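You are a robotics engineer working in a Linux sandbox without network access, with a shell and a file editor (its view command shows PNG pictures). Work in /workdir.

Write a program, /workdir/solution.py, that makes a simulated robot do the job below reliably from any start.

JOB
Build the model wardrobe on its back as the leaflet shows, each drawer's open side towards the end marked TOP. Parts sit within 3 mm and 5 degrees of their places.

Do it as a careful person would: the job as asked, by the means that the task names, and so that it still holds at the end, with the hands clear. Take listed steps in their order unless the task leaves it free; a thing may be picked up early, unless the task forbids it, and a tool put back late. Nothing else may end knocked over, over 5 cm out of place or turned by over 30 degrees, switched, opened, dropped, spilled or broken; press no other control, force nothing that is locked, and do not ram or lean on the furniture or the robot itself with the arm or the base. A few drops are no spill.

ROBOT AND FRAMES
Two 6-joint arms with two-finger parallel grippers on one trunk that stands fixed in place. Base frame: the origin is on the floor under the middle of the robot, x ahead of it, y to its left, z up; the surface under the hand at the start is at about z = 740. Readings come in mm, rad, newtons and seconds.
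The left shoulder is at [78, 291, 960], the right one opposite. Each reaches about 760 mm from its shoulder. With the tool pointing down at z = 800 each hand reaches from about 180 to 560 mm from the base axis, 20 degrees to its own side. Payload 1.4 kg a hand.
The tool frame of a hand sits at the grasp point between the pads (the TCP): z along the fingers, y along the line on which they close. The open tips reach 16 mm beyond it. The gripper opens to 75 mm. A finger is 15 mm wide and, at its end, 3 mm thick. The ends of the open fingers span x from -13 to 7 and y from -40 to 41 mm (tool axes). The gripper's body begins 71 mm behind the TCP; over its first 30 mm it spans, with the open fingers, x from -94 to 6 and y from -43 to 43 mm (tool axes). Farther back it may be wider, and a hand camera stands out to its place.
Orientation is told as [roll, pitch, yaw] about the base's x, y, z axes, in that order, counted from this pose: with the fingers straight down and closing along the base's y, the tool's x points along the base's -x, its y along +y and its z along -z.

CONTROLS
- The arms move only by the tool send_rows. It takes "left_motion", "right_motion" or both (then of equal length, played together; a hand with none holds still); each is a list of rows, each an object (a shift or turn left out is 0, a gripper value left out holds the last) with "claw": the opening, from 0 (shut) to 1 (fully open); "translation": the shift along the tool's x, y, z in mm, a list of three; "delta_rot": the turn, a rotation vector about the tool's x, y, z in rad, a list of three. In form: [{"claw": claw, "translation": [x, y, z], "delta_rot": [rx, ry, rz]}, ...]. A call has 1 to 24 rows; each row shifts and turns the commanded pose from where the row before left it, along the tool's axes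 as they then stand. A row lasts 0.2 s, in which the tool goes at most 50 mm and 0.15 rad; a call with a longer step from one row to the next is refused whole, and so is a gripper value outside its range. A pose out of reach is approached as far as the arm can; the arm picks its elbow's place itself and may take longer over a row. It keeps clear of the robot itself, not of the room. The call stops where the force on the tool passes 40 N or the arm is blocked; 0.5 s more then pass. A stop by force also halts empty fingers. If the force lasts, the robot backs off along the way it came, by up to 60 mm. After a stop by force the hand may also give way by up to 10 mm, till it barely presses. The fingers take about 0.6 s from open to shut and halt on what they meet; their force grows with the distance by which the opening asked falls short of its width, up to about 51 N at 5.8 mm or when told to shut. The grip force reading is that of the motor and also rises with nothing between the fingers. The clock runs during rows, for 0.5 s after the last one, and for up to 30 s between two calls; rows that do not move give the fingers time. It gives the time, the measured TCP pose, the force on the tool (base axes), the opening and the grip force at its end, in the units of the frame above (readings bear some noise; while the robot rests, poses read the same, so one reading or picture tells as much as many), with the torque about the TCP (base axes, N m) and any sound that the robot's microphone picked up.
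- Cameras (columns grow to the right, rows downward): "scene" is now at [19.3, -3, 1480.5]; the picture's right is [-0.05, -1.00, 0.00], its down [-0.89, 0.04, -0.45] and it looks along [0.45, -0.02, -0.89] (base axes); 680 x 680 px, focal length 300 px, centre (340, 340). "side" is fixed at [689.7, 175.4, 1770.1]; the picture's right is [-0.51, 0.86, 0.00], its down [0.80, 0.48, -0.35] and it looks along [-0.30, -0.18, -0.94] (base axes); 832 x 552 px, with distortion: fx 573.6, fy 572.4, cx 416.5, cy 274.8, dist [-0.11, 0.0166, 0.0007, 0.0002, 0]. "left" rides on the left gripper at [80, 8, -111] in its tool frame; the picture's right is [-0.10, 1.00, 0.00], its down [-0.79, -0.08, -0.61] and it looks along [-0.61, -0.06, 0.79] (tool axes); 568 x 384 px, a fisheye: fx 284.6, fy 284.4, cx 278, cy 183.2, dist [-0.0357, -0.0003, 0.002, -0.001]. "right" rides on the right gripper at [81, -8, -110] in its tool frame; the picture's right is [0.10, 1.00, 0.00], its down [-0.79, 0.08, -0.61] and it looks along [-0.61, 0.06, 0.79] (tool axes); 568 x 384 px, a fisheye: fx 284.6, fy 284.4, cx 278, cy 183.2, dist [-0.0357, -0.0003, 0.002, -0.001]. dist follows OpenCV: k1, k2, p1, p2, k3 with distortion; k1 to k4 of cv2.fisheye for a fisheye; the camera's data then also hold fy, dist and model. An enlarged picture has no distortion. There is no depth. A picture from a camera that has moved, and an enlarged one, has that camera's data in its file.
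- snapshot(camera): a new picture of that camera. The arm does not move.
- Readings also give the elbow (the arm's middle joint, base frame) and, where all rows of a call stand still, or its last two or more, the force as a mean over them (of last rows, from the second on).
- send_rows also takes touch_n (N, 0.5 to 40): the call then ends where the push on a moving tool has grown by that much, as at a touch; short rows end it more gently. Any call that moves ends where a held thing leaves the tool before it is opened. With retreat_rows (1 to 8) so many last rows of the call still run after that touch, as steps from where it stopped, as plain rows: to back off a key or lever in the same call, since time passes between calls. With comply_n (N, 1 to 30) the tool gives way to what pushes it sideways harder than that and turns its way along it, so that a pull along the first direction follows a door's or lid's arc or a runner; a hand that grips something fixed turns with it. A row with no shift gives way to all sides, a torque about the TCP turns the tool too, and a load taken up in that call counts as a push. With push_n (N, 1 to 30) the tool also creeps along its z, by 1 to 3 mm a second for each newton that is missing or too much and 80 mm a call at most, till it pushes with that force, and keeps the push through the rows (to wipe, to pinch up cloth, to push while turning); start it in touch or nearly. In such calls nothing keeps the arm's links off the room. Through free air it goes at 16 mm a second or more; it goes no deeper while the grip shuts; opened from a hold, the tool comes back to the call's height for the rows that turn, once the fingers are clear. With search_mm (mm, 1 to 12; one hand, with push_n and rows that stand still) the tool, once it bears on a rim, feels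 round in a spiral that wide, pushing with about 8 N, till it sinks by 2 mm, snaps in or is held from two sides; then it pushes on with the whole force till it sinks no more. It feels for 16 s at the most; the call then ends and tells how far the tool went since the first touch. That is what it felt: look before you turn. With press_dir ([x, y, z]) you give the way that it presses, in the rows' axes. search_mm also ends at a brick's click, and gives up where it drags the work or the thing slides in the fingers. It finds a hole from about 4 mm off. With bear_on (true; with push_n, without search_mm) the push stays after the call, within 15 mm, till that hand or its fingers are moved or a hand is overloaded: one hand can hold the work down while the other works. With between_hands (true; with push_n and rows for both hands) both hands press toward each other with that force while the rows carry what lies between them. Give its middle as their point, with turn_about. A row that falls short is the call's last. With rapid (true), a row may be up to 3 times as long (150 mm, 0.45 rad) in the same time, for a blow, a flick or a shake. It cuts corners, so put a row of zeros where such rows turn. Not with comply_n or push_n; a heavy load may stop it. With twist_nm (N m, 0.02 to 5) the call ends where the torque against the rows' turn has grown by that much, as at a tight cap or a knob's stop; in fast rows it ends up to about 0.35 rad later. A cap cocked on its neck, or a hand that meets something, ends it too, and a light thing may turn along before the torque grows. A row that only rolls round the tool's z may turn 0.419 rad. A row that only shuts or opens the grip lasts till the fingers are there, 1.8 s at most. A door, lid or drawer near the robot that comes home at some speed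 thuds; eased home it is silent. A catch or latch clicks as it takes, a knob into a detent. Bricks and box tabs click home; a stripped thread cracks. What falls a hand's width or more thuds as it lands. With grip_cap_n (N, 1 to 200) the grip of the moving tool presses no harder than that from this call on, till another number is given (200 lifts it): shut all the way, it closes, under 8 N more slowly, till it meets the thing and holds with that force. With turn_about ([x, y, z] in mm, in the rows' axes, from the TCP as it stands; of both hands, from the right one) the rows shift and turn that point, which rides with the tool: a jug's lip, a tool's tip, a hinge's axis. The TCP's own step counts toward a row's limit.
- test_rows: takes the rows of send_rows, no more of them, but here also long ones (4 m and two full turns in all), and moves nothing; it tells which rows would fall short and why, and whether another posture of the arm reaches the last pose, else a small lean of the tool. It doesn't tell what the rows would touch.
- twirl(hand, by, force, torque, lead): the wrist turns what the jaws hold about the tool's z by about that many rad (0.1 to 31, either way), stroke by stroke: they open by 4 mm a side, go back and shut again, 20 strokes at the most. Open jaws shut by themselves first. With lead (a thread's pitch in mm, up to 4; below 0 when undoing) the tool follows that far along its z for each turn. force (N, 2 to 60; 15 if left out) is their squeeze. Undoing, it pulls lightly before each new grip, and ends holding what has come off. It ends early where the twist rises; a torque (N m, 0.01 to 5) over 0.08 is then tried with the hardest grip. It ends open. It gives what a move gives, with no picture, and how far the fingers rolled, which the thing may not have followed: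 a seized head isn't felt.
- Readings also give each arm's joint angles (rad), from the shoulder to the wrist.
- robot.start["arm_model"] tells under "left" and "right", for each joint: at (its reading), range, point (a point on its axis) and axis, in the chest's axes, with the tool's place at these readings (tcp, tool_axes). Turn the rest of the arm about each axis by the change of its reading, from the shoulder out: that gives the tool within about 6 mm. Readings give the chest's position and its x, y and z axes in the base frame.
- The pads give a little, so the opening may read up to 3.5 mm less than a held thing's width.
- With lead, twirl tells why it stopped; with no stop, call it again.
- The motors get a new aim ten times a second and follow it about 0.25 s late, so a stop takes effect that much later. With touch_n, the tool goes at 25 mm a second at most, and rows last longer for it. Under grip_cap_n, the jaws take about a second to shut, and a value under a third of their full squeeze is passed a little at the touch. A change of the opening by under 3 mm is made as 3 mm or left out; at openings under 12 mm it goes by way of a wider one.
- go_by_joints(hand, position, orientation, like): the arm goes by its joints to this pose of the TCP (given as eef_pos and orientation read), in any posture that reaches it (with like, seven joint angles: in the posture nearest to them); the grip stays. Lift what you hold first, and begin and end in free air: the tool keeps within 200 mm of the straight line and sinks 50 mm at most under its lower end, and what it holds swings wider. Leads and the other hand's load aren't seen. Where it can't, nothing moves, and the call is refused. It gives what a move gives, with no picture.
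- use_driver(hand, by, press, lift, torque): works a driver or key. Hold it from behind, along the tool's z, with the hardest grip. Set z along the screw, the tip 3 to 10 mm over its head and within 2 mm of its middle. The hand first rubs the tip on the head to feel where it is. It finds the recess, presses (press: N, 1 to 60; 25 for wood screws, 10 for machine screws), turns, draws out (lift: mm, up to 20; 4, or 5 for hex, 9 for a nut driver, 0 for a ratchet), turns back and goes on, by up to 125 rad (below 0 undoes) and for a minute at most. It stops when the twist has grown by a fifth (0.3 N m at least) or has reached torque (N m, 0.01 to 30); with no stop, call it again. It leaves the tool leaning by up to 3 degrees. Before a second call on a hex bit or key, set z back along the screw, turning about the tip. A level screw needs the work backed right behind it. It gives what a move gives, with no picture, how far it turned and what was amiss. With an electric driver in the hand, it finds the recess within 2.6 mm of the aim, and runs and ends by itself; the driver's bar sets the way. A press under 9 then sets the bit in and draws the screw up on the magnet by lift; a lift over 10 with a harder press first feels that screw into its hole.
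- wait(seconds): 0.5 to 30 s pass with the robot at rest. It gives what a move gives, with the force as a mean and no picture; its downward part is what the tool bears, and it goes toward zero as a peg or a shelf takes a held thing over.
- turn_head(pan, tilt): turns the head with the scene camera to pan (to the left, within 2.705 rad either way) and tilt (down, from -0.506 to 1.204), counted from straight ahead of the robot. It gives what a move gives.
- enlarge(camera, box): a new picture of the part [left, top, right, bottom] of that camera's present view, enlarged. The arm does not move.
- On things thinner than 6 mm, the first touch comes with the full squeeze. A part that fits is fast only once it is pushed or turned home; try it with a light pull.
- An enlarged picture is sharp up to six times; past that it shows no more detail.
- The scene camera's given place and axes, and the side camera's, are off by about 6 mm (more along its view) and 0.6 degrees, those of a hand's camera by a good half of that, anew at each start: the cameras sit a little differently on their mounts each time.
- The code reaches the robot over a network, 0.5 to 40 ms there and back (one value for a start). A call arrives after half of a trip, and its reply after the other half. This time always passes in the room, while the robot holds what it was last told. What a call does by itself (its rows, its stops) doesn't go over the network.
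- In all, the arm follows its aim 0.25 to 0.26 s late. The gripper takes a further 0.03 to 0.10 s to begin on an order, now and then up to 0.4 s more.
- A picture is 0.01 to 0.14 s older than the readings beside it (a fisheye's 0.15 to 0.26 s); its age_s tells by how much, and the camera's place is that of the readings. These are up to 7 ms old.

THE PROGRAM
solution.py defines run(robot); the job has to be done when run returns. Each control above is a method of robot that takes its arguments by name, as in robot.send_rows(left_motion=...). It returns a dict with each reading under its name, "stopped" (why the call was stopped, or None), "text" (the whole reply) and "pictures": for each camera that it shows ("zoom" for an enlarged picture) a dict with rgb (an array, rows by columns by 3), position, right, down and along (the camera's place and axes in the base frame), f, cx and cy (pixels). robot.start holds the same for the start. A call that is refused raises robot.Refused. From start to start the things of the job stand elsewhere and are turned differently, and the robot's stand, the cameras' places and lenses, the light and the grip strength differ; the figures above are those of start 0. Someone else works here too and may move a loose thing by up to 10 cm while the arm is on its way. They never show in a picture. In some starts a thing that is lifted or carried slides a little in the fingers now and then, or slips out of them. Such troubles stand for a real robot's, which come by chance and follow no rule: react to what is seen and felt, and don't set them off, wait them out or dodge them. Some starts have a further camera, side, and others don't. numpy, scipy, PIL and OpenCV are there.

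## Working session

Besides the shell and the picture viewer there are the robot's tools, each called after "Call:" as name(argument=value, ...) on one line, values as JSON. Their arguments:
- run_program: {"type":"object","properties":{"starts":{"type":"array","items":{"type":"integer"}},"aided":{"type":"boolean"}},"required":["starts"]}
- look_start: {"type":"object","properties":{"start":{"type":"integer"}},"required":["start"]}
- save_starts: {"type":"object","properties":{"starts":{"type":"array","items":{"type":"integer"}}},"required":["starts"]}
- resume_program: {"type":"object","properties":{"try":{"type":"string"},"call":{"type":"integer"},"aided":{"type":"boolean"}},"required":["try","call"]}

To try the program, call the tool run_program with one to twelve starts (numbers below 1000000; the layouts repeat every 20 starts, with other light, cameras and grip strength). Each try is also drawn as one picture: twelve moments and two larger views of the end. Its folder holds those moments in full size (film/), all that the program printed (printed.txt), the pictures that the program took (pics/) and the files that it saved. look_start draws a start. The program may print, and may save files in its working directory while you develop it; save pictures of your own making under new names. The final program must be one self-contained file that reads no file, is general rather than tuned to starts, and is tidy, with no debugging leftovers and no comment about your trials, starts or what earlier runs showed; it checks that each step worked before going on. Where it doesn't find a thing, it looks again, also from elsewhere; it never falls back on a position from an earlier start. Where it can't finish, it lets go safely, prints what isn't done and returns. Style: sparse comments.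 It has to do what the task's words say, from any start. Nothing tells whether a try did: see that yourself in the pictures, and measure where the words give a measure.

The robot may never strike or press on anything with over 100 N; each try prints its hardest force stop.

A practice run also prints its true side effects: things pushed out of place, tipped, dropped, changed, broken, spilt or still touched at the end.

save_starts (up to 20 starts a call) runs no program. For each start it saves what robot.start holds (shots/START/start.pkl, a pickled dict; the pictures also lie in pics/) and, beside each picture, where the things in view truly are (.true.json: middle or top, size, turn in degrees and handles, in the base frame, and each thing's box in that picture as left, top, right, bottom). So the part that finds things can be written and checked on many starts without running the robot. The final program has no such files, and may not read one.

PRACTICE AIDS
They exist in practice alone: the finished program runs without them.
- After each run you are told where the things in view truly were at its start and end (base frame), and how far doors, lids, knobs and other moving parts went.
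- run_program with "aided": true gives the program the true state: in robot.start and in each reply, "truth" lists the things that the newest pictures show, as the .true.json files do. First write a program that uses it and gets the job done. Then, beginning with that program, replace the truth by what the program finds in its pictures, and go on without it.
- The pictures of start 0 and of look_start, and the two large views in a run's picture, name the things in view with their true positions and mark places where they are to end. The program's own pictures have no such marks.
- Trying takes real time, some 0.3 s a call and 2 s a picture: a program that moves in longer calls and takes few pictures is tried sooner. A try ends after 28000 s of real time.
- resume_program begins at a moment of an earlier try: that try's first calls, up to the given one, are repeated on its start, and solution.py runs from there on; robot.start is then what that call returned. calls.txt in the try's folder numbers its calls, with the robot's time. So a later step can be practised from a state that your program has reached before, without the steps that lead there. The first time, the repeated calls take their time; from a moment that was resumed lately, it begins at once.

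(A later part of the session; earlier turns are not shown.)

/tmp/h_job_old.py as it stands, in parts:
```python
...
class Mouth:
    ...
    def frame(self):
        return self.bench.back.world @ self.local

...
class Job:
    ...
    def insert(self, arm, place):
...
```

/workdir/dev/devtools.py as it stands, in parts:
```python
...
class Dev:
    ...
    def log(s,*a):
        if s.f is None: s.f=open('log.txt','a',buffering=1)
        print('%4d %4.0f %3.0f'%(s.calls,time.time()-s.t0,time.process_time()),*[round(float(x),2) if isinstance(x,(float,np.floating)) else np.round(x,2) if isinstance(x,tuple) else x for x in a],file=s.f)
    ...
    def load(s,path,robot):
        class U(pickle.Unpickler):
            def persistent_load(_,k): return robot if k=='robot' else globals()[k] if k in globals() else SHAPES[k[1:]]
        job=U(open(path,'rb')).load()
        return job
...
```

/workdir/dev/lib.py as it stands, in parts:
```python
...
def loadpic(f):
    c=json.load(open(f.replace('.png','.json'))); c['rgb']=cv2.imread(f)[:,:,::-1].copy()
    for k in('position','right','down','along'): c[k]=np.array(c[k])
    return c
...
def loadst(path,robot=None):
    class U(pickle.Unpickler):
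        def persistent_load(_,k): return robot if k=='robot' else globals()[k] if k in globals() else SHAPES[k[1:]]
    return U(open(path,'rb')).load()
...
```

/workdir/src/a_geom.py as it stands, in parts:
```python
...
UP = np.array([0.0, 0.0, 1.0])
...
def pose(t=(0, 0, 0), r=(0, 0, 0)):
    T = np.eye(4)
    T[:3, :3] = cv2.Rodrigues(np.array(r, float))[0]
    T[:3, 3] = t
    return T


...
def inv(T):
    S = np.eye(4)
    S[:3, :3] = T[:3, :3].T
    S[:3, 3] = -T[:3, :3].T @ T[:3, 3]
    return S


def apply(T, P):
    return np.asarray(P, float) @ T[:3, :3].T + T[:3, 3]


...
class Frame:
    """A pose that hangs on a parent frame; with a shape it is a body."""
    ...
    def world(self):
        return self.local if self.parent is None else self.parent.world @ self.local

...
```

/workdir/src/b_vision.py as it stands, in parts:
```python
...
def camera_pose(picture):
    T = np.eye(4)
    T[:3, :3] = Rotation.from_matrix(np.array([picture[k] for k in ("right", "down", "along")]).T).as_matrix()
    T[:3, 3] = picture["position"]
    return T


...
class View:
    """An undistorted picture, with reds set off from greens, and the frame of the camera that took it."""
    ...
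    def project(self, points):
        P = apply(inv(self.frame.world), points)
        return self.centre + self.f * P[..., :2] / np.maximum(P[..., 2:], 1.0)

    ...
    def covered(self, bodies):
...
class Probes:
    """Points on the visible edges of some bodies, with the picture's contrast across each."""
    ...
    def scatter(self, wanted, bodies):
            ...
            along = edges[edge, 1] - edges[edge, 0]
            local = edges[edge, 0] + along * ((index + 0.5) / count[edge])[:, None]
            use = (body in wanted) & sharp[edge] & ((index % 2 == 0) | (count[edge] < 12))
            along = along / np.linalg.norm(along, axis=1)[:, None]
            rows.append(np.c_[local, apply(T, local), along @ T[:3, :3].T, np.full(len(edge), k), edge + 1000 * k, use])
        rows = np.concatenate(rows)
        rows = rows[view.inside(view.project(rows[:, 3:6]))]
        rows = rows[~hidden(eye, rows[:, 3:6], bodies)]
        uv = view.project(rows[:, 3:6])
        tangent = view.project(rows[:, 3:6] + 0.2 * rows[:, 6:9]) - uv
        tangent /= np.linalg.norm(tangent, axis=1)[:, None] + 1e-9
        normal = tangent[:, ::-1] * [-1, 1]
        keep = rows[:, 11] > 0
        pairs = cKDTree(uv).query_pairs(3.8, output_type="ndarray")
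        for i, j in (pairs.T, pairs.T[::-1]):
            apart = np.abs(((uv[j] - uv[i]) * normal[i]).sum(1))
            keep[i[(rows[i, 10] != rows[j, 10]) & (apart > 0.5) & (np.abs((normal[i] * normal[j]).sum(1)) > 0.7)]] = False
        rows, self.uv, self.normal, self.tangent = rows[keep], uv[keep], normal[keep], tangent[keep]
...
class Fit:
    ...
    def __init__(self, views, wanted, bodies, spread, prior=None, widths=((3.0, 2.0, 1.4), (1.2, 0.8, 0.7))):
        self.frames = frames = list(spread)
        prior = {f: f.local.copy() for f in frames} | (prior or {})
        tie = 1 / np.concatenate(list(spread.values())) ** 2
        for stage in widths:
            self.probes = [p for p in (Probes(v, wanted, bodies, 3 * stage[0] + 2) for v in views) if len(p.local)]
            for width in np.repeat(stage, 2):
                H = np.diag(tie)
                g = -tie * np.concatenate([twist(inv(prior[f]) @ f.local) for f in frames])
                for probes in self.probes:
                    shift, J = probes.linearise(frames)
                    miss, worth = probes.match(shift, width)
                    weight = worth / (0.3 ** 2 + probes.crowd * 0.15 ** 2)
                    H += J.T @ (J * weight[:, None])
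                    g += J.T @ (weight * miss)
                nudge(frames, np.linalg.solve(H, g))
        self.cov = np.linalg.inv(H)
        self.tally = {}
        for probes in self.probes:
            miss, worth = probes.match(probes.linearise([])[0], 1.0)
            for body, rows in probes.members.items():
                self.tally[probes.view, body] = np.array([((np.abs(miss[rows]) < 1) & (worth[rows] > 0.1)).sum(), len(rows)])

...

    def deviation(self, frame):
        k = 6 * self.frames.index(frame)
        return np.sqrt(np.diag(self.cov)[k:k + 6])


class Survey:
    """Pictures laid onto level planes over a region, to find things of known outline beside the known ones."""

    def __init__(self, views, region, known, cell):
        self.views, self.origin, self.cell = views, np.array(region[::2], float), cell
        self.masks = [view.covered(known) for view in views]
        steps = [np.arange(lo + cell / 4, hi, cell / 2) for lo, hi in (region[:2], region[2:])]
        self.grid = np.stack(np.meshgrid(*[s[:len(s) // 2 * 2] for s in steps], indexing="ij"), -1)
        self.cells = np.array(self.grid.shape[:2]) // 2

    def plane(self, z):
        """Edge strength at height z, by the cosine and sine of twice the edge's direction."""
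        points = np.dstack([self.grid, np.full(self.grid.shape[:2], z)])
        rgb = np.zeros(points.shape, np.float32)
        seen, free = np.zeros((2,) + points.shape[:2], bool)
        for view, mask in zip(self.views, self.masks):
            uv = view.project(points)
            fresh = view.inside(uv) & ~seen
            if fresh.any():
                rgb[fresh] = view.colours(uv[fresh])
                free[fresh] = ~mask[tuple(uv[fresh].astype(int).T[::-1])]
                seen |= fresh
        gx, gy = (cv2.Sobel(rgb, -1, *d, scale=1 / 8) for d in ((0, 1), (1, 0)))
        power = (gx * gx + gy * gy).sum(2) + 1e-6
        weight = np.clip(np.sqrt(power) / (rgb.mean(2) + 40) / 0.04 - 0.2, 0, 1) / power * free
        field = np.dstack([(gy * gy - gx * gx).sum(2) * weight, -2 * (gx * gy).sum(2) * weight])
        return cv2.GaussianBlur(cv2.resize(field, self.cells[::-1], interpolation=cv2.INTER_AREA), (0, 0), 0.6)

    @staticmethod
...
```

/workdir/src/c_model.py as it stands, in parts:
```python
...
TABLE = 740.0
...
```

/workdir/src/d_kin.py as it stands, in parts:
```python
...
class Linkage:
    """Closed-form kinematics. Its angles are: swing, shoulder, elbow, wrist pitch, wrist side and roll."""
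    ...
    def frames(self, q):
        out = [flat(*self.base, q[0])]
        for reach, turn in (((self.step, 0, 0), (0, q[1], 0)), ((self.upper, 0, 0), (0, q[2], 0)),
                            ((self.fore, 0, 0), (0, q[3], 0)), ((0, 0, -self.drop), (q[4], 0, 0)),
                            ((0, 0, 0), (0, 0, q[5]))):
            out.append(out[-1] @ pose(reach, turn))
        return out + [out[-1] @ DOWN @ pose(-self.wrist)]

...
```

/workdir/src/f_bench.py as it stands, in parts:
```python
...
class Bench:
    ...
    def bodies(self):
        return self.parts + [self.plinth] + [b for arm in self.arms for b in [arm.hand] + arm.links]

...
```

```bash
cd /workdir; cat dev/lib.py; ls runs/016_start1/pics | grep -E "^11(1|2)" 
```

```text
import json,glob,sys,pickle,time
import numpy as np,cv2
np.set_printoptions(suppress=True,precision=2,linewidth=200)
for _f in sorted(glob.glob('/workdir/src/*.py')): exec(compile(open(_f).read(),_f,'exec'))
def loadpic(f):
    c=json.load(open(f.replace('.png','.json'))); c['rgb']=cv2.imread(f)[:,:,::-1].copy()
    for k in('position','right','down','along'): c[k]=np.array(c[k])
    return c
def overlay(view,wanted,bodies,scale=1):
    im=cv2.resize(np.clip(view.rgb,0,255).astype(np.uint8)[:,:,::-1],None,fx=scale,fy=scale,interpolation=cv2.INTER_CUBIC).copy()
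    p=Probes(view,wanted,bodies,4)
    if len(p.local):
        miss,worth=p.match(np.zeros(len(p.local)),1.0)
        for uv,m,w in zip(p.uv,miss,worth):
            c=(0,255,0) if abs(m)<1 and w>0.1 else (0,0,255)
            cv2.circle(im,tuple(np.round(((uv+0.5)*scale-0.5)*16).astype(int)),16,c,-1,cv2.LINE_AA,4)
    return im
def montage(ims,cols,path,size=None):
    size=size or max(max(i.shape[:2]) for i in ims); rows=-(-len(ims)//cols)
    W=np.zeros((rows*size,cols*size,3),np.uint8)
    for i,im in enumerate(ims):
        k=size/max(im.shape[:2]); im=cv2.resize(im,None,fx=k,fy=k,interpolation=cv2.INTER_AREA)
        W[(i//cols)*size:(i//cols)*size+im.shape[0],(i%cols)*size:(i%cols)*size+im.shape[1]]=im
    cv2.imwrite(path,W)
def plot(series,path,cols=2,w=700,h=220):
    """series: list of (title,[y or (x,y) arrays])"""
    rows=-(-len(series)//cols); W=np.full((rows*h,cols*w,3),255,np.uint8); C=[(200,0,0),(0,150,0),(0,0,220),(0,140,200),(150,0,150),(100,100,100)]
    for i,(title,ys) in enumerate(series):
        ys=[(np.array(y[0],float),np.array(y[1],float)) if isinstance(y,tuple) else (np.arange(len(y)),np.array(y,float)) for y in ys]
        x0,x1=min(np.nanmin(x) for x,y in ys),max(np.nanmax(x) for x,y in ys); y0,y1=min(np.nanmin(y) for x,y in ys),max(np.nanmax(y) for x,y in ys)
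        ox,oy=(i%cols)*w,(i//cols)*h
        cv2.rectangle(W,(ox+50,oy+18),(ox+w-8,oy+h-16),(180,180,180))
        for k,(x,y) in enumerate(ys):
            ok=np.isfinite(y); P=np.c_[ox+50+(x[ok]-x0)/(x1-x0+1e-9)*(w-58),oy+h-16-(y[ok]-y0)/(y1-y0+1e-9)*(h-34)].astype(np.int32)
            cv2.polylines(W,[P],False,C[k%6],1,cv2.LINE_AA)
            for p in P: cv2.circle(W,tuple(p),2,C[k%6],-1)
        for t,p in((title,(ox+55,oy+13)),(f'{y1:.3g}',(ox+2,oy+26)),(f'{y0:.3g}',(ox+2,oy+h-16)),(f'{x0:.3g}',(ox+50,oy+h-3)),(f'{x1:.3g}',(ox+w-45,oy+h-3))): cv2.putText(W,t,p,0,0.42,(0,0,0),1,cv2.LINE_AA)
    cv2.imwrite(path,W)
class _Dev:
    def __getattr__(s,k): return lambda *a,**kw: None
dev=_Dev()
def loadst(path,robot=None):
    class U(pickle.Unpickler):
        def persistent_load(_,k): return robot if k=='robot' else globals()[k] if k in globals() else SHAPES[k[1:]]
    return U(open(path,'rb')).load()
def scatter(panels,path,cols=3,w=460,h=300,grid=5):
    rows=-(-len(panels)//cols); W=np.full((rows*h,cols*w,3),255,np.uint8); C=[(200,0,0),(0,150,0),(0,0,220),(0,140,200),(150,0,150),(100,100,100),(200,200,0),(0,0,0)]
    for i,(t,x,y,c,xl,yl) in enumerate(panels):
        ox,oy=(i%cols)*w,(i//cols)*h; X=lambda v:int(ox+10+(v-xl[0])/(xl[1]-xl[0])*(w-20)); Y=lambda v:int(oy+h-10-(v-yl[0])/(yl[1]-yl[0])*(h-20))
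        for g in np.arange(-40,40)*grid:
            if yl[0]<=g<=yl[1]: cv2.line(W,(X(xl[0]),Y(g)),(X(xl[1]),Y(g)),(220,220,220) if g else (0,0,0))
        if xl[0]<0<xl[1]: cv2.line(W,(X(0),Y(yl[0])),(X(0),Y(yl[1])),(0,0,0))
        for a,b,k in zip(np.clip(x,*xl),np.clip(y,*yl),c): cv2.circle(W,(X(a),Y(b)),2,C[int(k)%8],-1)
        cv2.putText(W,f'{t} x{xl} y{yl}',(ox+12,oy+20),0,0.45,(0,0,0))
    cv2.imwrite(path,W)
class Replay:
    """A robot that hands out the saved pictures of a run from call n on."""
    def __init__(s,run,n): s.run,s.n=run,n
    def enlarge(s,**kw):
        f=sorted(glob.glob(s.run+'/pics/*_zoom.png'),key=lambda f:int(f.split('/')[-1].split('_')[0]))[s.n]; s.n+=1
        return {'pictures':{'zoom':loadpic(f)}}
def replay(run,n,off=0):
    """Redo the observation that ended with call n; gives bench, arm, views, fit."""
    robot=Replay(run,0); bench,arm,points,suspects,learn,robot.n=loadst('%s/st%04d.pkl'%(run,n),robot)
    def overhead(points):
        pic=robot.enlarge()['pictures']['zoom']; bench.head.local=camera_pose(pic); return View(pic,bench.eye)
    bench.overhead=overhead
    fit=bench.observe(arm,points,suspects,learn)
    return bench,arm,[p.view for p in fit.probes],fit
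1113_zoom.json
1113_zoom.png
1114_zoom.json
1114_zoom.png
1116_zoom.json
1116_zoom.png
1117_zoom.json
1117_zoom.png
1119_zoom.json
1119_zoom.png
1120_zoom.json
1120_zoom.png
1123_zoom.json
1123_zoom.png
1124_zoom.json
1124_zoom.png
1126_zoom.json
1126_zoom.png
1127_zoom.json
1127_zoom.png
```

```bash
cd /workdir; cat dev/stack.py; grep -n enlarge runs/016_start1/calls.txt | sed -n 1,3p; awk '$1==1115||$1==1119||$1==1123||$1==1287||$1==1291||$1==1295' runs/016_start1/calls.txt | cut -c1-150; python3 - <<'E'
import glob,json
fs=sorted(glob.glob('/workdir/runs/016_start1/pics/*_zoom.png'),key=lambda f:int(f.split('/')[-1].split('_')[0]))
calls=[l for l in open('/workdir/runs/016_start1/calls.txt') if 'enlarge' in l]
print(len(fs),len(calls),calls[0])
for f,c in zip(fs,calls):
    if int(c.split()[0].strip(':.')) in (1115,1119,1123,1287,1291,1295): print(f,c[:80])
E
```

```text
import sys,cv2,numpy as np
out=sys.argv[1]; k=float(sys.argv[2]); cols=int(sys.argv[3]); ims=[]
for f in sys.argv[4:]:
    im=cv2.resize(cv2.imread(f),None,fx=k,fy=k,interpolation=cv2.INTER_AREA); cv2.putText(im,f.split('/')[-1],(4,14),0,0.5,(0,255,255),1); ims.append(im)
while len(ims)%cols: ims.append(ims[0]*0)
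cv2.imwrite(out,np.vstack([np.hstack(ims[i:i+cols]) for i in range(0,len(ims),cols)]))
5:5 8.6 s enlarge
6:6 8.7 s enlarge
7:7 8.7 s enlarge
1115 1242.7 s enlarge
1119 1246.6 s enlarge
1123 1251.3 s enlarge
1287 1482.7 s enlarge
1291 1486.6 s enlarge
1295 1491.4 s enlarge
682 682 5 8.6 s enlarge

/workdir/runs/016_start1/pics/1169_zoom.png 1115 1242.7 s enlarge

/workdir/runs/016_start1/pics/1173_zoom.png 1119 1246.6 s enlarge

/workdir/runs/016_start1/pics/1177_zoom.png 1123 1251.3 s enlarge

/workdir/runs/016_start1/pics/1344_zoom.png 1287 1482.7 s enlarge

/workdir/runs/016_start1/pics/1348_zoom.png 1291 1486.6 s enlarge

/workdir/runs/016_start1/pics/1352_zoom.png 1295 1491.4 s enlarge
```

```bash
cd /workdir/runs/016_start1/pics; python3 /workdir/dev/stack.py /tmp/a.png 0.6 3 1169_zoom.png 1173_zoom.png 1177_zoom.png 1344_zoom.png 1348_zoom.png 1352_zoom.png
```

```text
(no output)
```

View /tmp/a.png

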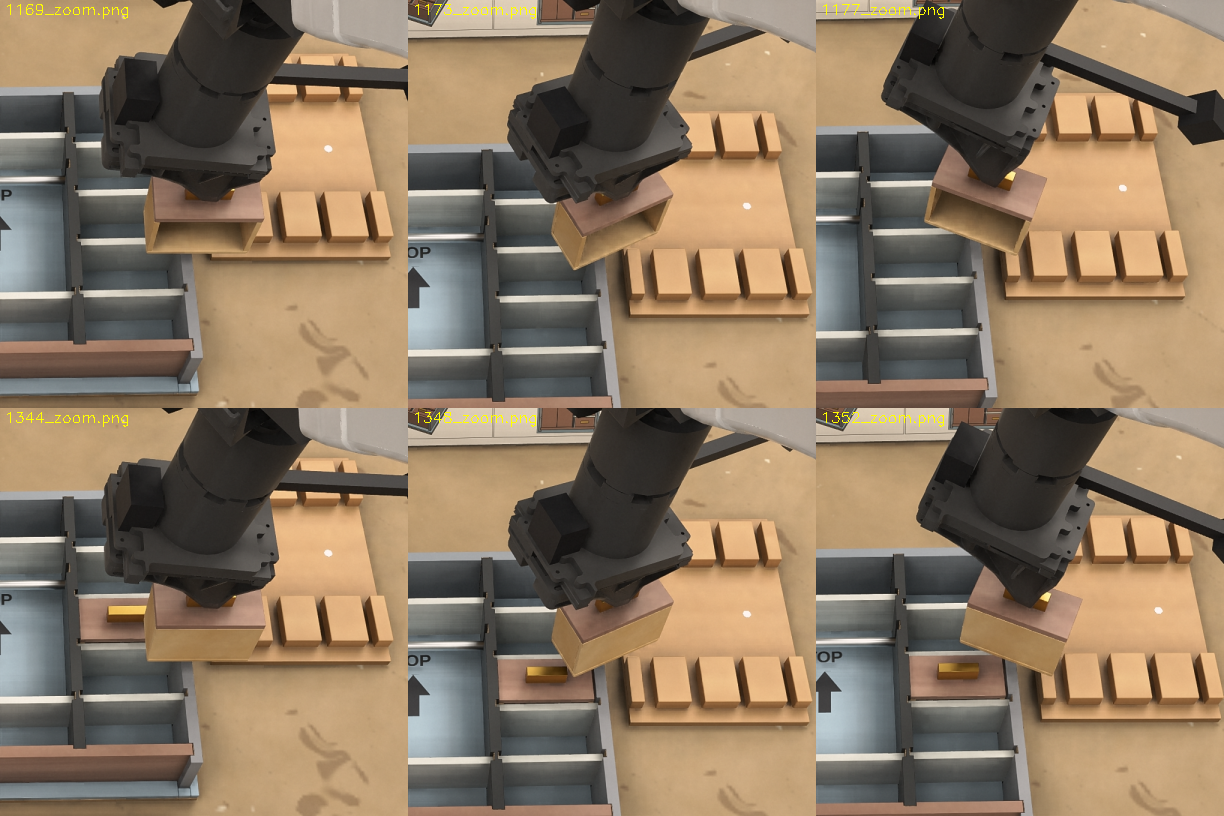

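```bash
cd /workdir; ls runs; grep -l "left the tool\|slipped" runs/*/log.txt; grep -h -B3 "left the tool\|slipped" runs/01[345]*/log.txt | cut -c1-160 | head; sed -n 108,118p runs/016_start0/calls.txt; grep "line up\|work in" runs/016_start9/log.txt | awk '$1>290 && $1<440' | cut -c1-130
```

```text
013_start0
013_start1
013_start2
014_start2
016_start0
016_start1
016_start9
runs/016_start0/log.txt
108 146.6 s enlarge
109 147.9 s send_rows
110 149.7 s send_rows
111 151.4 s send_rows
112 153.7 s send_rows
113 153.8 s enlarge
114 153.8 s enlarge
115 157.1 s send_rows
116 158.2 s send_rows
117 159.8 s send_rows
118 160.9 s send_rows
 299  472  71 line up [ 5  3 10] [ 2.98 -1.39  1.53  2.89  0.1   8.37] [0. 0. 0. 0.] [-0.7  0.1 -0.6]
 304  476  72 line up [ 5  3 10] [ 3.58 -1.14  1.58  3.48  0.28  8.51] [0. 0. 0. 0.] [-0.4 -1.6 -1.1]
 309  481  72 line up [ 5  3 10] [ 4.13 -0.01  2.13  4.06  1.1   7.98] [0. 0. 0. 0.] [-1.4  0.6 -1.6]
 312  484  72 work in [ 5.  -4.5  6. ] [0. 0.] [ 5.75  1.48 -1.23  5.53 -0.04  9.1 ] [0. 0. 0. 0.] [-1.1 -1.2 -0.4]
 315  489  73 work in [ 5.  -4.5  6. ] [-1.8  0. ] [ 5.8   0.65 -2.08  5.6  -0.07  7.85] [0. 0. 0. 0.] [ 0.6  1.7 -1.6]
 325  501  73 line up [-2 -3  4] [ 5.99  0.34 -5.92  5.7  -1.35  5.97] [0. 0. 0. 0.] [-1.2 -1.2 -1.8]
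 334  510  73 line up [-2 -3  4] [ 5.87  0.41 -4.55  5.67 -2.25  5.05] [0. 0. 0. 0.] [-2.2  0.6 -1.8]
 343  520  73 line up [-2 -3  4] [ 5.73  0.31 -3.44  5.6  -2.3   4.16] [0. 0. 0. 0.] [-0.9  0.2 -1.9]
 352  530  74 line up [-2 -3  4] [ 5.78  0.49 -3.49  5.63 -2.33  4.85] [0. 0. 0. 0.] [-1.6  0.4 -2.4]
 355  535  74 work in [-2.5 -7.  -7. ] [0. 0.] [ 5.82  0.27 -4.51  5.75 -0.99  1.05] [0. 0. 0. 0.] [0.9 1.4 0.9]
 359  544  74 work in [-2.5 -7.  -7. ] [0.  1.8] [ 5.93  0.31 -5.66  5.83 -0.83  1.1 ] [0. 0. 0. 0.] [-1.3 -0.4  2. ]
 362  548  74 work in [-2.5 -7.  -7. ] [0.  2.7] [ 5.81  0.07 -5.71  5.72  0.    0.75] [0. 0. 0. 0.] [ 0.  -2.3  2.3]
 365  554  75 work in [-2.5 -7.  -7. ] [ 0.  -3.6] [ 5.84  0.07 -5.77  5.75 -0.52  0.93] [0. 0. 0. 0.] [ 1.2 -1.4  3.5]
 375  566  75 line up [-2 -3  4] [ 6.    0.42 -6.3   5.68 -1.44  6.27] [0. 0. 0. 0.] [-0.4 -1.1  0.4]
 384  575  76 line up [-2 -3  4] [ 5.89  0.49 -5.53  5.62 -1.75  5.85] [0. 0. 0. 0.] [-1.8  0.1 -1.3]
 393  584  76 line up [-2 -3  4] [ 5.85  0.33 -4.62  5.65 -2.08  5.02] [0. 0. 0. 0.] [-1.8 -0.4 -2.5]
 402  593  76 line up [-2 -3  4] [ 5.99  0.52 -4.14  5.82 -2.6   4.58] [0. 0. 0. 0.] [-2.   0.6 -2.2]
 405  597  77 work in [-2.5 -7.  -7. ] [0. 0.] [ 5.77  0.33 -4.05  5.7  -1.31  1.56] [0. 0. 0. 0.] [ 0.1 -0.4  0.4]
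 409  606  77 work in [-2.5 -7.  -7. ] [0.  1.8] [ 5.86  0.18 -5.89  5.77 -0.65  0.7 ] [0. 0. 0. 0.] [ 0.2 -0.9  3.9]
 412  610  77 work in [-2.5 -7.  -7. ] [0.  2.7] [ 5.84  0.08 -5.68  5.76 -0.57  0.55] [0. 0. 0. 0.] [-0.3 -1.2  4. ]
 415  615  77 work in [-2.5 -7.  -7. ] [0.  3.6] [ 5.6  -0.03 -5.99  5.51  0.67  0.48] [0. 0. 0. 0.] [-0.1 -1.1  3. ]
 421  622  78 line up [-2 -3  4] [-0.23 -0.38 -4.89 -0.39  0.32  4.17] [0. 0. 0. 0.] [-0.4 -1.3 -1.8]
 424  626  78 work in [-2.5 -7.  -7. ] [0. 0.] [-0.35 -0.27 -6.29 -0.38  0.3  -2.58] [0. 0. 0. 0.] [ 0.9 -0.3  0. ]
 427  630  78 work in [-2.5 -7.  -7. ] [ 0.  -1.8] [-0.18 -0.04 -6.47 -0.24 -0.66 -1.26] [0. 0. 0. 0.] [ 0.5  0.4 -1.1]
 430  636  78 work in [-2.5 -7.  -7. ] [0.  2.7] [-0.17 -0.05 -6.55 -0.19 -0.15 -3.9 ] [0. 0. 0. 0.] [-0.4  0.2 -1. ]
```

```bash
cd /workdir; tail -8 runs/016_start1/log.txt | cut -c1-200; python3 - <<'E'
import sys; sys.path.insert(0,'dev')
from lib import *
st=pickle.load(open('shots/0/start.pkl','rb'))
for s in ('left','right'): print(Linkage(st,s).limits.T)
E
cp -r src /tmp/src_016
```

```text
1373 2114 228       improve drawer side 1442.0 1442.0 [-0.    0.   -0.    0.01  0.    0.  ]
1373 2114 228 built 0.98/168 1.00/114 1.00/96 1.00/86 1.00/96 0.90/115 0.96/151 1.00/54 1.00/21 0.98/56 1.00/59 0.78/46 1.00/77
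1381 2127 228       improve  -94.0 -102.0 [-0.08  0.19  0.25  0.33 -0.27  0.25]
1381 2127 228       improve drawer -94.0 -80.0 [ 1.26  0.27 -1.01 -0.12  0.72  0.3 ]
1381 2127 228       improve  -80.0 -54.0 [-7.15 -6.58  4.26 -3.97  1.99 -2.58]
1381 2127 228       improve drawer -54.0 -61.0 [-0.64  0.04  0.55  0.03 -0.35  0.14]
1381 2127 228    obs top 0.43/75 own 0.38/47 held 0.41/122 dh [-7.3 -7.4  3.8 -3.2  1.4 -2.3] [ 0.9 -0.4  1.2 -0.5 -0.3 -0.4] motor [-0.6  1.5 -0.7 -0.2 -0.3  0. ]
1381 2127 228 END rss 265
[[-3.02 -3.11  0.   -2.87 -1.54 -2.06]
 [ 2.58  0.49  2.81  0.21  1.54  2.06]]
[[-2.58 -3.11  0.   -2.87 -1.54 -2.06]
 [ 3.02  0.49  2.81  0.21  1.54  2.06]]
```

```bash
cd /workdir; python3 dev/stack.py /tmp/a.png 0.7 1 runs/016_start1/o1381.jpg runs/016_start1/o1286.jpg; grep -A12 "^1267.*PLAN" runs/016_start1/log.txt | grep -v improve | cut -c1-170; grep "obs" runs/016_start1/log.txt | awk '$1>1280' | cut -c1-150 | head -8
```

```text
1267 1944 204 PLAN drawer right 0.59 [ 2.55 -0.   77.67] [-0.17  0.   -0.98] [-0. -1.  0.]
1271 1949 205    obs top 0.96/142 own 0.93/229  dh [-1.   0.5  0.9  0.1 -0.2 -0. ]  motor [ 1.7  0.9 -1.7  0.1 -0.2 -0. ]
1271 1949 205 pick drawer 18.53 [  0.97 230.  ] [ -1.77   1.09 -50.61   0.85   0.59   0.18]
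1274 1952 205    obs top 0.90/97 own 0.95/207  dh [-0.1  0.4 -0.1  0.   0.1  0.1]  motor [ 1.9 -0.   0.4 -0.  -0.2  0.3]
1274 1952 205 pick drawer 0 [  0.93 174.  ] [ -1.73  -0.43 -18.91   0.     0.13  -0.4 ]
1277 1955 205    obs top 0.83/74 own 0.88/171  dh [ 0.5  0.5 -0.4  0.1 -0.1  0.1]  motor [ 0.7 -0.   0.9  0.   0.   0.1]
1277 1955 205 pick drawer 0 [  0.84 139.  ] [-1.26 -0.45 -0.61 -0.12  0.06 -0.08]
1279 1956 205 gripped 7.2
1283 1962 206    obs top 0.97/115 own 0.93/279 held 0.97/186 dh [-0.6 -0.7 -0.6 -0.1  0.  -0.2] [-0.7 -0.3  0.6 -0.2  0.1  0. ] motor [-0.6  1.5 -0.7 -0.2 -0.3  0. ]
1283 1962 206 lifted [  0.97 186.  ] [ 0.93 -0.05 -0.26 -0.24 -0.01  0.01]
1283 1962 206    obs top 0.97/115 own 0.93/279 held 0.97/186 dh [-0.6 -0.7 -0.6 -0.1  0.  -0.2] [-0.7 -0.3  0.6 -0.2  0.1  0. ] motor [-0.6  1.5 -0.7 
1286 1968 207    obs top 0.95/1310 own 0.86/662 held 0.96/134 dh [-0.  -0.2  0.   0.1 -0.  -0. ] [-0.2  0.1 -0.   0.1  0.1  0.1] motor [-0.6  1.5 -0.7
1290 1974 208    obs top 0.92/1408 own 0.90/830 held 0.95/126 dh [-0.4  0.9 -0.  -0.1 -0.2 -0. ] [ 0.3 -0.   0.2 -0.  -0.1 -0. ] motor [-0.6  1.5 -0.7
1294 1981 209    obs top 0.95/1486 own 0.92/740 held 0.99/136 dh [-1.   1.8 -0.   0.1  0.1  0.4] [-0.3  0.1  0.1  0.1  0.2  0.2] motor [-0.6  1.5 -0.7
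1304 1999 211    obs top 0.91/1283 own 0.86/656 held 0.46/65 dh [ 0.6 -1.1 -0.4 -0.1  0.  -0.2] [ -16.6    0.1    0.1    4.4    0.1 -179.9] motor [-0.
1308 2005 212    obs top 0.90/1351 own 0.89/919 held 0.51/79 dh [ 0.3 -0.2  0.1  0.1  0.  -0.2] [-0.1  0.1 -0.2  0.  -0.   0.1] motor [-0.6  1.5 -0.7 
1312 2012 213    obs top 0.90/1435 own 0.85/724 held 0.45/83 dh [-1.3  0.8 -0.1  0.2 -0.   0.3] [1.4 0.1 0.8 0.1 0.2 0.2] motor [-0.6  1.5 -0.7 -0.2 -
1322 2029 215    obs top 0.88/1138 own 0.84/649 held 0.39/66 dh [ 0.9 -0.8  0.1 -0.1  0.1 -0.1] [  -8.3   -0.4   -1.6   -2.     0.3 -179.5] motor [-0.
```

View /tmp/a.png

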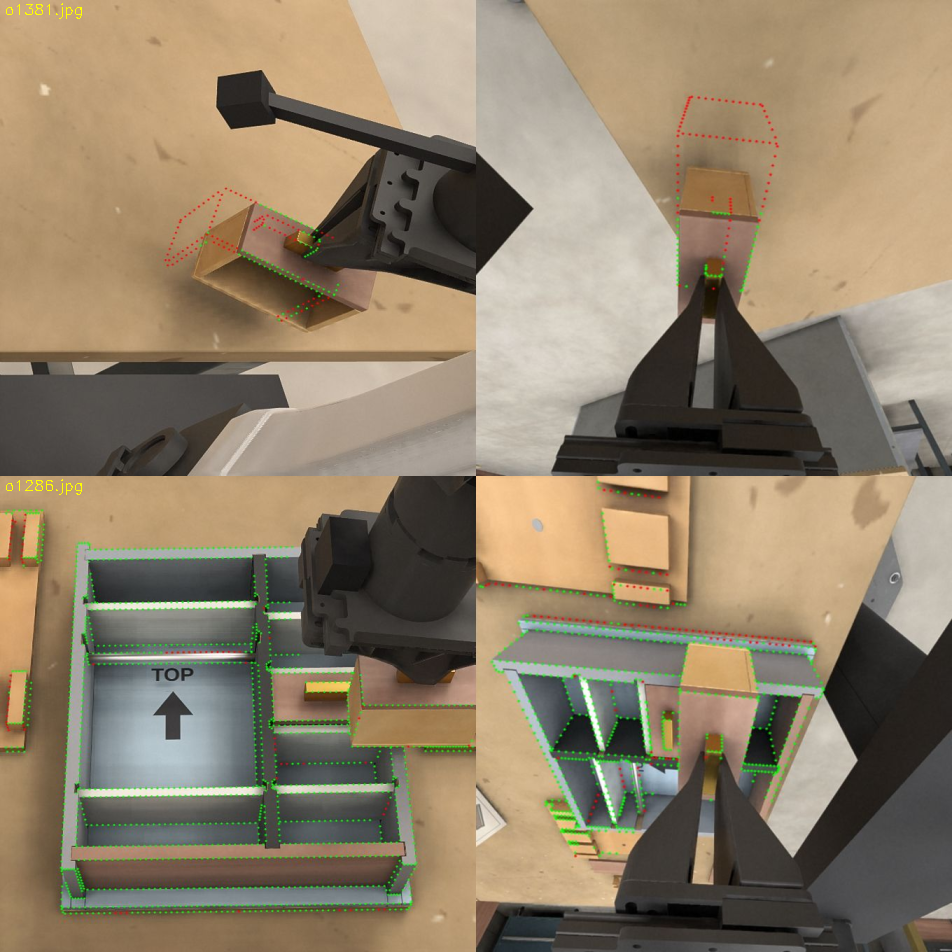

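```bash
cd /workdir; python3 - <<'E'
import re
p='src/b_vision.py'; s=open(p).read()
s=s.replace('''        uv = view.project(rows[:, 3:6])
        tangent = view''','''        self.seen = uv = view.project(rows[:, 3:6])
        tangent = view''')
s=s.replace('''        self.cov = np.linalg.inv(H)
''','')
s=s.replace('''
    def deviation(self, frame):
        k = 6 * self.frames.index(frame)
        return np.sqrt(np.diag(self.cov)[k:k + 6])
''','')
s=s.replace('''class Survey:
''','''def edge_field(rgb, free):
    """Edge strength, by the cosine and sine of twice the edge's angle from the first axis."""
    gx, gy = (cv2.Sobel(rgb, -1, *d, scale=1 / 8) for d in ((0, 1), (1, 0)))
    power = (gx * gx + gy * gy).sum(2) + 1e-6
    weight = np.clip(np.sqrt(power) / (rgb.mean(2) + 40) / 0.04 - 0.2, 0, 1) / power * free
    return np.dstack([(gy * gy - gx * gx).sum(2) * weight, -2 * (gx * gy).sum(2) * weight])


class Survey:
''')
s=s.replace('''        """Edge strength at height z, by the cosine and sine of twice the edge's direction."""
        points''','''        points''')
s=s.replace('''        gx, gy = (cv2.Sobel(rgb, -1, *d, scale=1 / 8) for d in ((0, 1), (1, 0)))
        power = (gx * gx + gy * gy).sum(2) + 1e-6
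        weight = np.clip(np.sqrt(power) / (rgb.mean(2) + 40) / 0.04 - 0.2, 0, 1) / power * free
        field = np.dstack([(gy * gy - gx * gx).sum(2) * weight, -2 * (gx * gy).sum(2) * weight])
        return cv2.GaussianBlur(cv2.resize(field, self.cells[::-1], interpolation=cv2.INTER_AREA), (0, 0), 0.6)
''','''        return cv2.GaussianBlur(cv2.resize(edge_field(rgb, free), self.cells[::-1], interpolation=cv2.INTER_AREA), (0, 0), 0.6)
''')
s+='''

class Rummage:
    """Looks for a block in any pose, by those edges in the pictures that no known body accounts for."""

    def __init__(self, views, known, half, rng):
        self.views, self.half, self.rng, self.fields = views, half, rng, []
        for view in views:
            free = np.ones(view.rgb.shape[:2], np.uint8)
            for centre in Probes(view, [], known, 0).seen.round().astype(int).tolist():
                cv2.circle(free, centre, 3, 0, -1)
            self.fields.append(edge_field(view.rgb, free))
        rows = []
        for a, signs in itertools.product(range(3), itertools.product((-1, 1), repeat=2)):
            faces, count = np.insert(signs, a, 0), min(int(half[a] / 8), 10)
            rows += [np.r_[(faces + np.eye(3)[a] * ((2 * k + 1) / count - 1)) * half, np.eye(3)[a], faces] for k in range(count)]
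        self.points, self.along, self.faces = np.float32(rows).reshape(-1, 3, 3).transpose(1, 0, 2)

    def score(self, centres, turns, blur):
        total = np.zeros(len(centres))
        for view, field in zip(self.views, self.fields):
            eye = view.frame.world
            width = max(blur * view.f / np.linalg.norm(centres.mean(0) - eye[:3, 3]), 0.8)
            field = np.pad(cv2.GaussianBlur(field, (0, 0), width) * width, ((1, 1), (1, 1), (0, 0)))
            field /= np.maximum(np.linalg.norm(field, axis=2, keepdims=True), 0.8)
            for rows in np.array_split(np.arange(len(centres)), len(centres) // 4000 + 1):
                R, t = np.float32(turns[rows].transpose(0, 2, 1) @ eye[:3, :3]), np.float32(apply(inv(eye), centres[rows]))
                shown = (-(R @ t[:, :, None]).transpose(0, 2, 1) * self.faces > self.half).any(2)
                P, D = self.points @ R + t[:, None], self.along @ R
                xy = P[..., :2] / np.maximum(P[..., 2:], 1)
                du, dv = np.moveaxis(D[..., :2] - xy * D[..., 2:], 2, 0)
                u, v = np.moveaxis(np.clip(xy * view.f + view.centre + 1.5, 0, view.size + 1).astype(int), 2, 0)
                agree = (field[v, u, 0] * (dv * dv - du * du) + field[v, u, 1] * 2 * du * dv) / (du * du + dv * dv + 1e-6)
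                total[rows] += (np.maximum(agree, -0.2) * shown).sum(1) / np.maximum(shown.sum(1), 1)
        return total

    def guesses(self, near, reach, floor, count):
        """Random poses: most lie on a broad face, many of them tilted, and most are low."""
        rng, half = self.rng, self.half
        lying = np.array([pose(r=r)[:3, :3] for r in ((0, np.pi / 2, 0), (np.pi / 2, 0, 0), (0, 0, 0))])
        lying = lying[rng.choice(3, count, p=half ** -0.7 / (half ** -0.7).sum())]
        tilt = rng.normal(size=(count, 3)) * np.minimum(20 / half, 0.45) * (rng.random((count, 1)) < 0.6)
        turns = Rotation.from_rotvec(rng.uniform(0, 2 * np.pi, (count, 1)) * UP).as_matrix() @ lying
        turns = turns @ Rotation.from_rotvec(tilt).as_matrix()
        height = floor + np.abs(turns[:, 2]) @ half + 85 * rng.random(count) ** 3
        return np.c_[near[:2] + rng.normal(size=(count, 2)) * reach, height], turns

    def spot(self, near, reach, floor, count):
        """The likeliest poses of the block's middle, about reach from a place and above a floor."""
        centres, turns = self.guesses(near, reach, floor, 90000)
        corners = np.array(list(itertools.product(*zip(-self.half, self.half))))
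        for blur in (6, 5, 4, 3.2, 2.5, 2, 1.5, 1.2, 1, 0.8, 0.6):
            sunk = floor - 2 - centres[:, 2] + np.abs(turns[:, 2]) @ self.half
            order = np.argsort(np.maximum(sunk, 0) / 20 - self.score(centres, turns, blur))[:3000]
            marks = np.c_[centres[order], (np.abs(turns[order]) @ corners[-1]), turns[order, :2, 0] ** 2 * self.half[0]]
            first = np.sort(np.unique((marks / (2 * blur + 3)).round(), axis=0, return_index=True)[1])
            best = np.repeat(order[first[:int(60 * blur)]], int(80 / blur))
            scale = self.rng.random((len(best), 1)) * (np.diff(best, prepend=-1) == 0)[:, None] * 1.6 * blur
            ray = centres[best] - self.views[0].frame.world[:3, 3]
            shift = self.rng.normal(size=(len(best), 3)) + ray / np.linalg.norm(ray, axis=1)[:, None] * self.rng.normal(0, 2, scale.shape)
            swing = self.rng.normal(size=(len(best), 3)) / np.hypot(np.roll(self.half, 1), np.roll(self.half, 2))
            centres, turns = centres[best] + shift * scale, turns[best] @ Rotation.from_rotvec(swing * scale).as_matrix()
        found = []
        for k in np.argsort(-self.score(centres, turns, 0.6))[:3000]:
            T = pose(centres[k], Rotation.from_matrix(turns[k]).as_rotvec())
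            if all(cKDTree(apply(S, corners)).query(apply(T, corners))[0].max() > 8 for S in found):
                found.append(T)
            if len(found) == count:
                break
        return found
'''
open(p,'w').write(s)
E
cat > dev/rum1.py <<'E'
import sys; sys.path.insert(0,'/workdir/dev')
from lib import *
run='/workdir/runs/016_start0'
job=loadst(run+'/ck0127.pkl'); bench=job.bench
fs=sorted(glob.glob(run+'/pics/*_zoom.png'),key=lambda f:int(f.split('/')[-1].split('_')[0]))
calls=[int(l.split()[0]) for l in open(run+'/calls.txt') if 'enlarge' in l]
pic=loadpic(fs[calls.index(129)]); bench.head.local=camera_pose(pic); v=View(pic,bench.eye)
part=bench.missing[0]; half=np.diff(part.shape.hull,axis=0)[0]/2
t=time.time(); R=Rummage([v],bench.bodies(),half,bench.rng); out=R.spot(np.array([360,90,800.]),70,TABLE,5); print(time.time()-t)
im=v.picture['rgb'][:,:,::-1].copy()
for k,T in enumerate(out):
    print(T[:3,3],T[:3,0],T[:3,1],R.score(T[None,:3,3],T[None,:3,:3],0.6))
    for uv in v.project(apply(T,R.points)): cv2.circle(im,tuple(uv.round().astype(int)),2,[(0,255,0),(0,0,255),(255,0,0),(0,255,255),(255,0,255)][k],-1) if k<3 else 0
cv2.imwrite('/tmp/a.png',np.hstack([im,np.repeat((np.linalg.norm(R.fields[0],axis=2)*255).astype(np.uint8)[:,:,None],3,2)]))
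E
OMP_NUM_THREADS=1 timeout 300 python3 dev/rum1.py
```

```text
1.7385790348052979
[498.9   44.59 865.38] [ 0.58 -0.37 -0.72] [0.79 0.07 0.61] [0.78]
[502.96  41.07 859.79] [ 0.59 -0.33 -0.73] [0.79 0.08 0.61] [0.77]
[503.3   44.37 858.7 ] [ 0.58 -0.37 -0.72] [0.8  0.08 0.6 ] [0.77]
[505.13  42.37 856.3 ] [ 0.61 -0.21 -0.77] [0.79 0.08 0.6 ] [0.75]
[507.09  50.2  853.58] [ 0.57 -0.42 -0.7 ] [0.79 0.07 0.6 ] [0.75]
```

View /tmp/a.png

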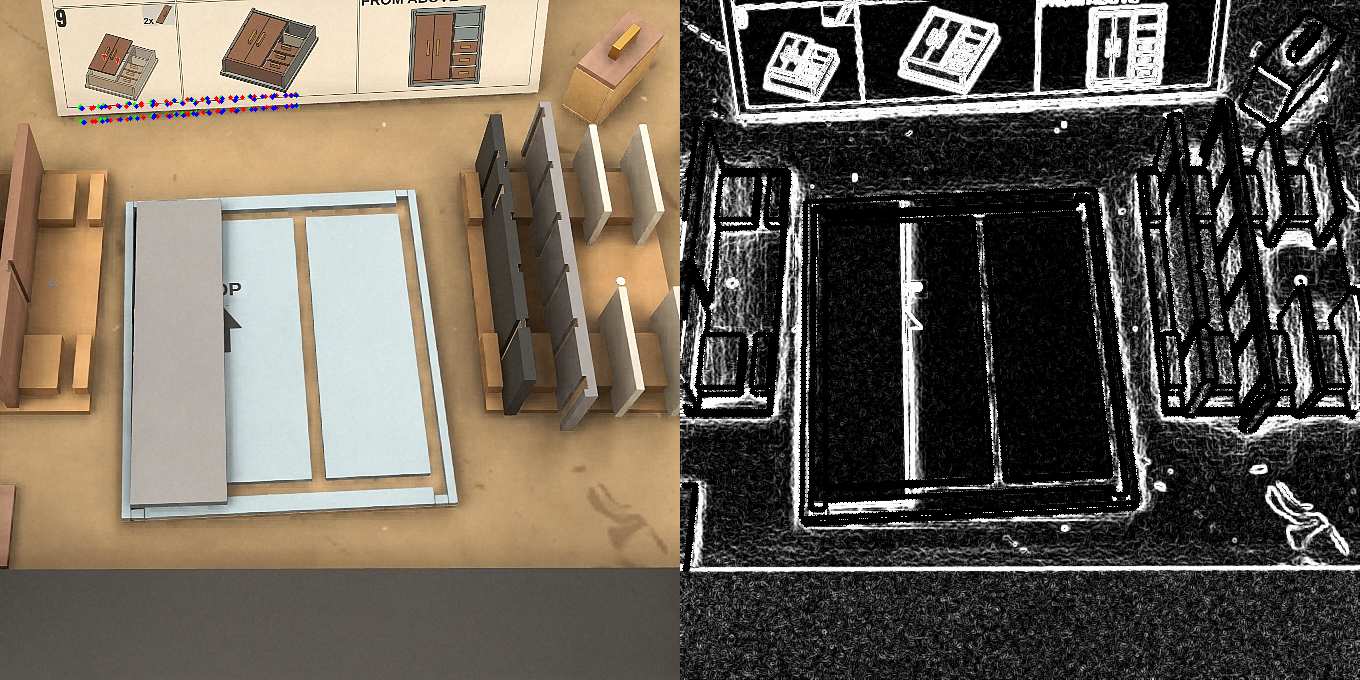

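```bash
cd /workdir; python3 - <<'E'
p='src/b_vision.py'; s=open(p).read()
s=s.replace("self.seen = uv = view.project(rows[:, 3:6])","uv = view.project(rows[:, 3:6])")
s=s[:s.index('class Rummage:')]
s+='''class Rummage:
    """Looks for a block in any pose: it is to cover what has changed in the head's view, and to fit the edges."""

    def __init__(self, before, after, unsure, half, rng):
        self.after, self.half, self.rng = after, half, rng
        old, new = (cv2.GaussianBlur(view.rgb, (0, 0), 0.8) + 25 for view in (before, after))
        ratio = np.log(np.maximum(new, 1) / np.maximum(old, 1))
        ratio -= np.median(ratio, axis=(0, 1))
        change = np.hypot(ratio.mean(2) / 0.22, np.ptp(ratio, axis=2) / 0.09)
        self.change = np.float32(np.clip(3 * (change - 1), -1, 1) * ~after.covered(unsure))
        counts = np.clip(half // 8, 1, 8).astype(int)
        steps = [(2 * np.arange(n) + 1) / n - 1 for n in counts]
        edges, faces = [], []
        for a, (b, c) in zip(range(3), ((1, 2), (0, 2), (0, 1))):
            for signs, s in itertools.product(itertools.product((-1, 1), repeat=2), steps[a][:int(half[a] // 8)]):
                edges.append([np.insert(np.array(signs, float), a, s) * half, np.eye(3)[a], np.insert(signs, a, 0)])
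            area = np.eye(3)[a] * 4 * half[b] * half[c] / counts[b] / counts[c]
            for sign, *at in itertools.product((-1, 1), steps[b], steps[c]):
                faces.append([np.insert(at, a, sign) * half, sign * area])
        self.edges, self.faces = np.float32(edges).transpose(1, 0, 2), np.float32(faces).transpose(1, 0, 2)
        self.corners = np.array(list(itertools.product(*zip(-half, half))))

    def seen_from(self, view, centres, turns, image, blur):
        """In batches: the rows, their poses in the camera's frame, and a lookup in the blurred image."""
        eye = view.frame.world
        width = max(blur * view.f / np.linalg.norm(centres.mean(0) - eye[:3, 3]), 0.8)
        image = cv2.GaussianBlur(image, (0, 0), width)
        if image.ndim == 3:
            image /= np.maximum(np.linalg.norm(image, axis=2, keepdims=True), 0.8 / width)
        image = cv2.copyMakeBorder(image, 1, 1, 1, 1, cv2.BORDER_CONSTANT)

        def lookup(P):
            uv = np.clip(P[..., :2] / np.maximum(P[..., 2:], 1) * view.f + view.centre + 1.5, 0, view.size + 1).astype(int)
            return image[uv[..., 1], uv[..., 0]]

        for rows in np.array_split(np.arange(len(centres)), len(centres) // 4000 + 1):
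            yield rows, np.float32(turns[rows].transpose(0, 2, 1) @ eye[:3, :3]), np.float32(apply(inv(eye), centres[rows])), lookup

    def score(self, views, centres, turns, blur):
        total = np.zeros(len(centres))
        points, areas = self.faces
        for rows, R, t, lookup in self.seen_from(self.after, centres, turns, self.change, blur / 2):
            area = np.maximum(-(areas @ R @ t[:, :, None])[..., 0], 0) / np.linalg.norm(t, axis=1)[:, None]
            cover = (lookup(points @ R + t[:, None]) * area).sum(1)
            total[rows] = cover * (0.4 / area.sum(1) + 0.8 * self.half.min() / (4 * self.half.prod()))
        points, along, sides = self.edges
        for view in views:
            for rows, R, t, lookup in self.seen_from(view, centres, turns, edge_field(view.rgb, True), blur):
                shown = (-(R @ t[:, :, None]).transpose(0, 2, 1) * sides > self.half).any(2)
                P, D = points @ R + t[:, None], along @ R
                du, dv = np.moveaxis(D[..., :2] - P[..., :2] / np.maximum(P[..., 2:], 1) * D[..., 2:], 2, 0)
                agree = (lookup(P) * np.dstack([dv * dv - du * du, 2 * du * dv])).sum(2) / (du * du + dv * dv + 1e-6)
                total[rows] += (np.maximum(agree, -0.2) * shown).sum(1) / np.maximum(shown.sum(1), 1)
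        return total

    def guesses(self, floor, count):
        """Random poses where the picture has changed: most are low and lie on a broad face, many of them tilted."""
        rng, half, eye = self.rng, self.half, self.after.frame.world
        lying = np.array([pose(r=r)[:3, :3] for r in ((0, np.pi / 2, 0), (np.pi / 2, 0, 0), (0, 0, 0))])
        lying = lying[rng.choice(3, count, p=half ** -0.7 / (half ** -0.7).sum())]
        tilt = rng.normal(size=(count, 3)) * np.minimum(20 / half.max() * (half / half.max()) ** 0.5 * 2, 0.5)
        turns = Rotation.from_rotvec(rng.uniform(0, 2 * np.pi, (count, 1)) * UP).as_matrix() @ lying
        turns = turns @ Rotation.from_rotvec(tilt * (rng.random((count, 1)) < 0.6)).as_matrix()
        odds = np.maximum(cv2.blur(self.change, (9, 9)) + 0.5, 1e-6).ravel().astype(float) ** 2
        v, u = np.unravel_index(rng.choice(len(odds), count, p=odds / odds.sum()), self.change.shape)
        rays = np.c_[(np.c_[u, v] - self.after.centre) / self.after.f, np.ones(count)] @ eye[:3, :3].T
        height = floor + np.abs(turns[:, 2]) @ half + 85 * rng.random(count) ** 3
        return eye[:3, 3] + rays * ((height - eye[2, 3]) / rays[:, 2])[:, None], turns

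    def spot(self, views, floor, count):
        """The likeliest poses of the block's middle above a floor."""
        rng, half = self.rng, self.half
        centres, turns = self.guesses(floor, 40000)
        for blur in (6, 5, 4, 3.2, 2.5, 2, 1.5, 1.2, 1, 0.8, 0.6, 0):
            above = centres[:, 2] - np.abs(turns[:, 2]) @ half - floor
            order = np.argsort(np.maximum(-2 - above, 0) / 20 + above / 1000 - self.score(views, centres, turns, blur))[:3000]
            if blur:
                marks = np.c_[centres[order], np.abs(turns[order]) @ half, turns[order, 0, 0] * turns[order, 1, 0] * half[0]]
                first = np.sort(np.unique((marks / (2 * blur + 3)).round(), axis=0, return_index=True)[1])
                best = np.repeat(order[first[:int(60 * blur)]], int(80 / blur))
                scale = rng.random((len(best), 1)) * (np.diff(best, prepend=-1) == 0)[:, None] * 1.6 * blur
                ray = centres[best] - self.after.frame.world[:3, 3]
                shift = rng.normal(size=ray.shape) + ray / np.linalg.norm(ray, axis=1)[:, None] * rng.normal(0, 2, scale.shape)
                swing = rng.normal(size=ray.shape) / np.hypot(np.roll(half, 1), np.roll(half, 2))
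                centres, turns = centres[best] + shift * scale, turns[best] @ Rotation.from_rotvec(swing * scale).as_matrix()
        found = []
        for k in order:
            T = pose(centres[k], Rotation.from_matrix(turns[k]).as_rotvec())
            if len(found) < count and all(cKDTree(apply(S, self.corners)).query(apply(T, self.corners))[0].max() > 8 for S in found):
                found.append(T)
        return found
'''
s=s.replace("steps[a][:int(half[a] // 8)]","steps[a] if half[a] > 8 else ()")
open(p,'w').write(s)
E
cat > dev/rum1.py <<'E'
import sys; sys.path.insert(0,'/workdir/dev')
from lib import *
run='/workdir/runs/016_start0'
job=loadst(run+'/ck0127.pkl'); bench=job.bench
fs=sorted(glob.glob(run+'/pics/*_zoom.png'),key=lambda f:int(f.split('/')[-1].split('_')[0]))
calls=[int(l.split()[0]) for l in open(run+'/calls.txt') if 'enlarge' in l]
pic=loadpic(fs[calls.index(129)]); bench.head.local=camera_pose(pic); v=View(pic,bench.eye)
b=View(loadpic(fs[calls.index(6)]),bench.eye)
part=bench.missing[0]; half=np.diff(part.shape.hull,axis=0)[0]/2
t=time.time(); R=Rummage(b,v,[Frame(part.home[1],part.home[0],part.shape)],half,bench.rng); out=R.spot([v],TABLE,5); print(time.time()-t)
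im=v.picture['rgb'][:,:,::-1].copy()
for k,T in enumerate(out):
    print(T[:3,3],T[:3,0],T[:3,1],R.score([v],T[None,:3,3],T[None,:3,:3],0.6))
    for uv in v.project(apply(T,R.edges[0])): cv2.circle(im,tuple(uv.round().astype(int)),2,[(0,255,0),(0,0,255),(255,0,0),(0,255,255),(255,0,255)][k],-1) if k<3 else 0
cv2.imwrite('/tmp/a.png',cv2.resize(np.hstack([im,np.repeat((R.change*127+128).astype(np.uint8)[:,:,None],3,2)]),None,fx=.7,fy=.7,interpolation=cv2.INTER_AREA))
E
OMP_NUM_THREADS=1 timeout 300 python3 dev/rum1.py
```

```text
3.368516683578491
[343.77  61.96 777.43] [1.   0.04 0.04] [-0.04 -0.03  1.  ] [2.09]
[347.84  63.27 767.66] [1.   0.04 0.08] [-0.07 -0.11  0.99] [2.06]
[346.47  62.61 771.67] [1.   0.03 0.06] [-0.06 -0.01  1.  ] [2.07]
[350.64  63.1  761.06] [-0.99 -0.02 -0.1 ] [-0.1  -0.06  0.99] [2.04]
[342.15  61.82 783.02] [-1.   -0.03 -0.03] [-0.03  0.03  1.  ] [2.07]
```

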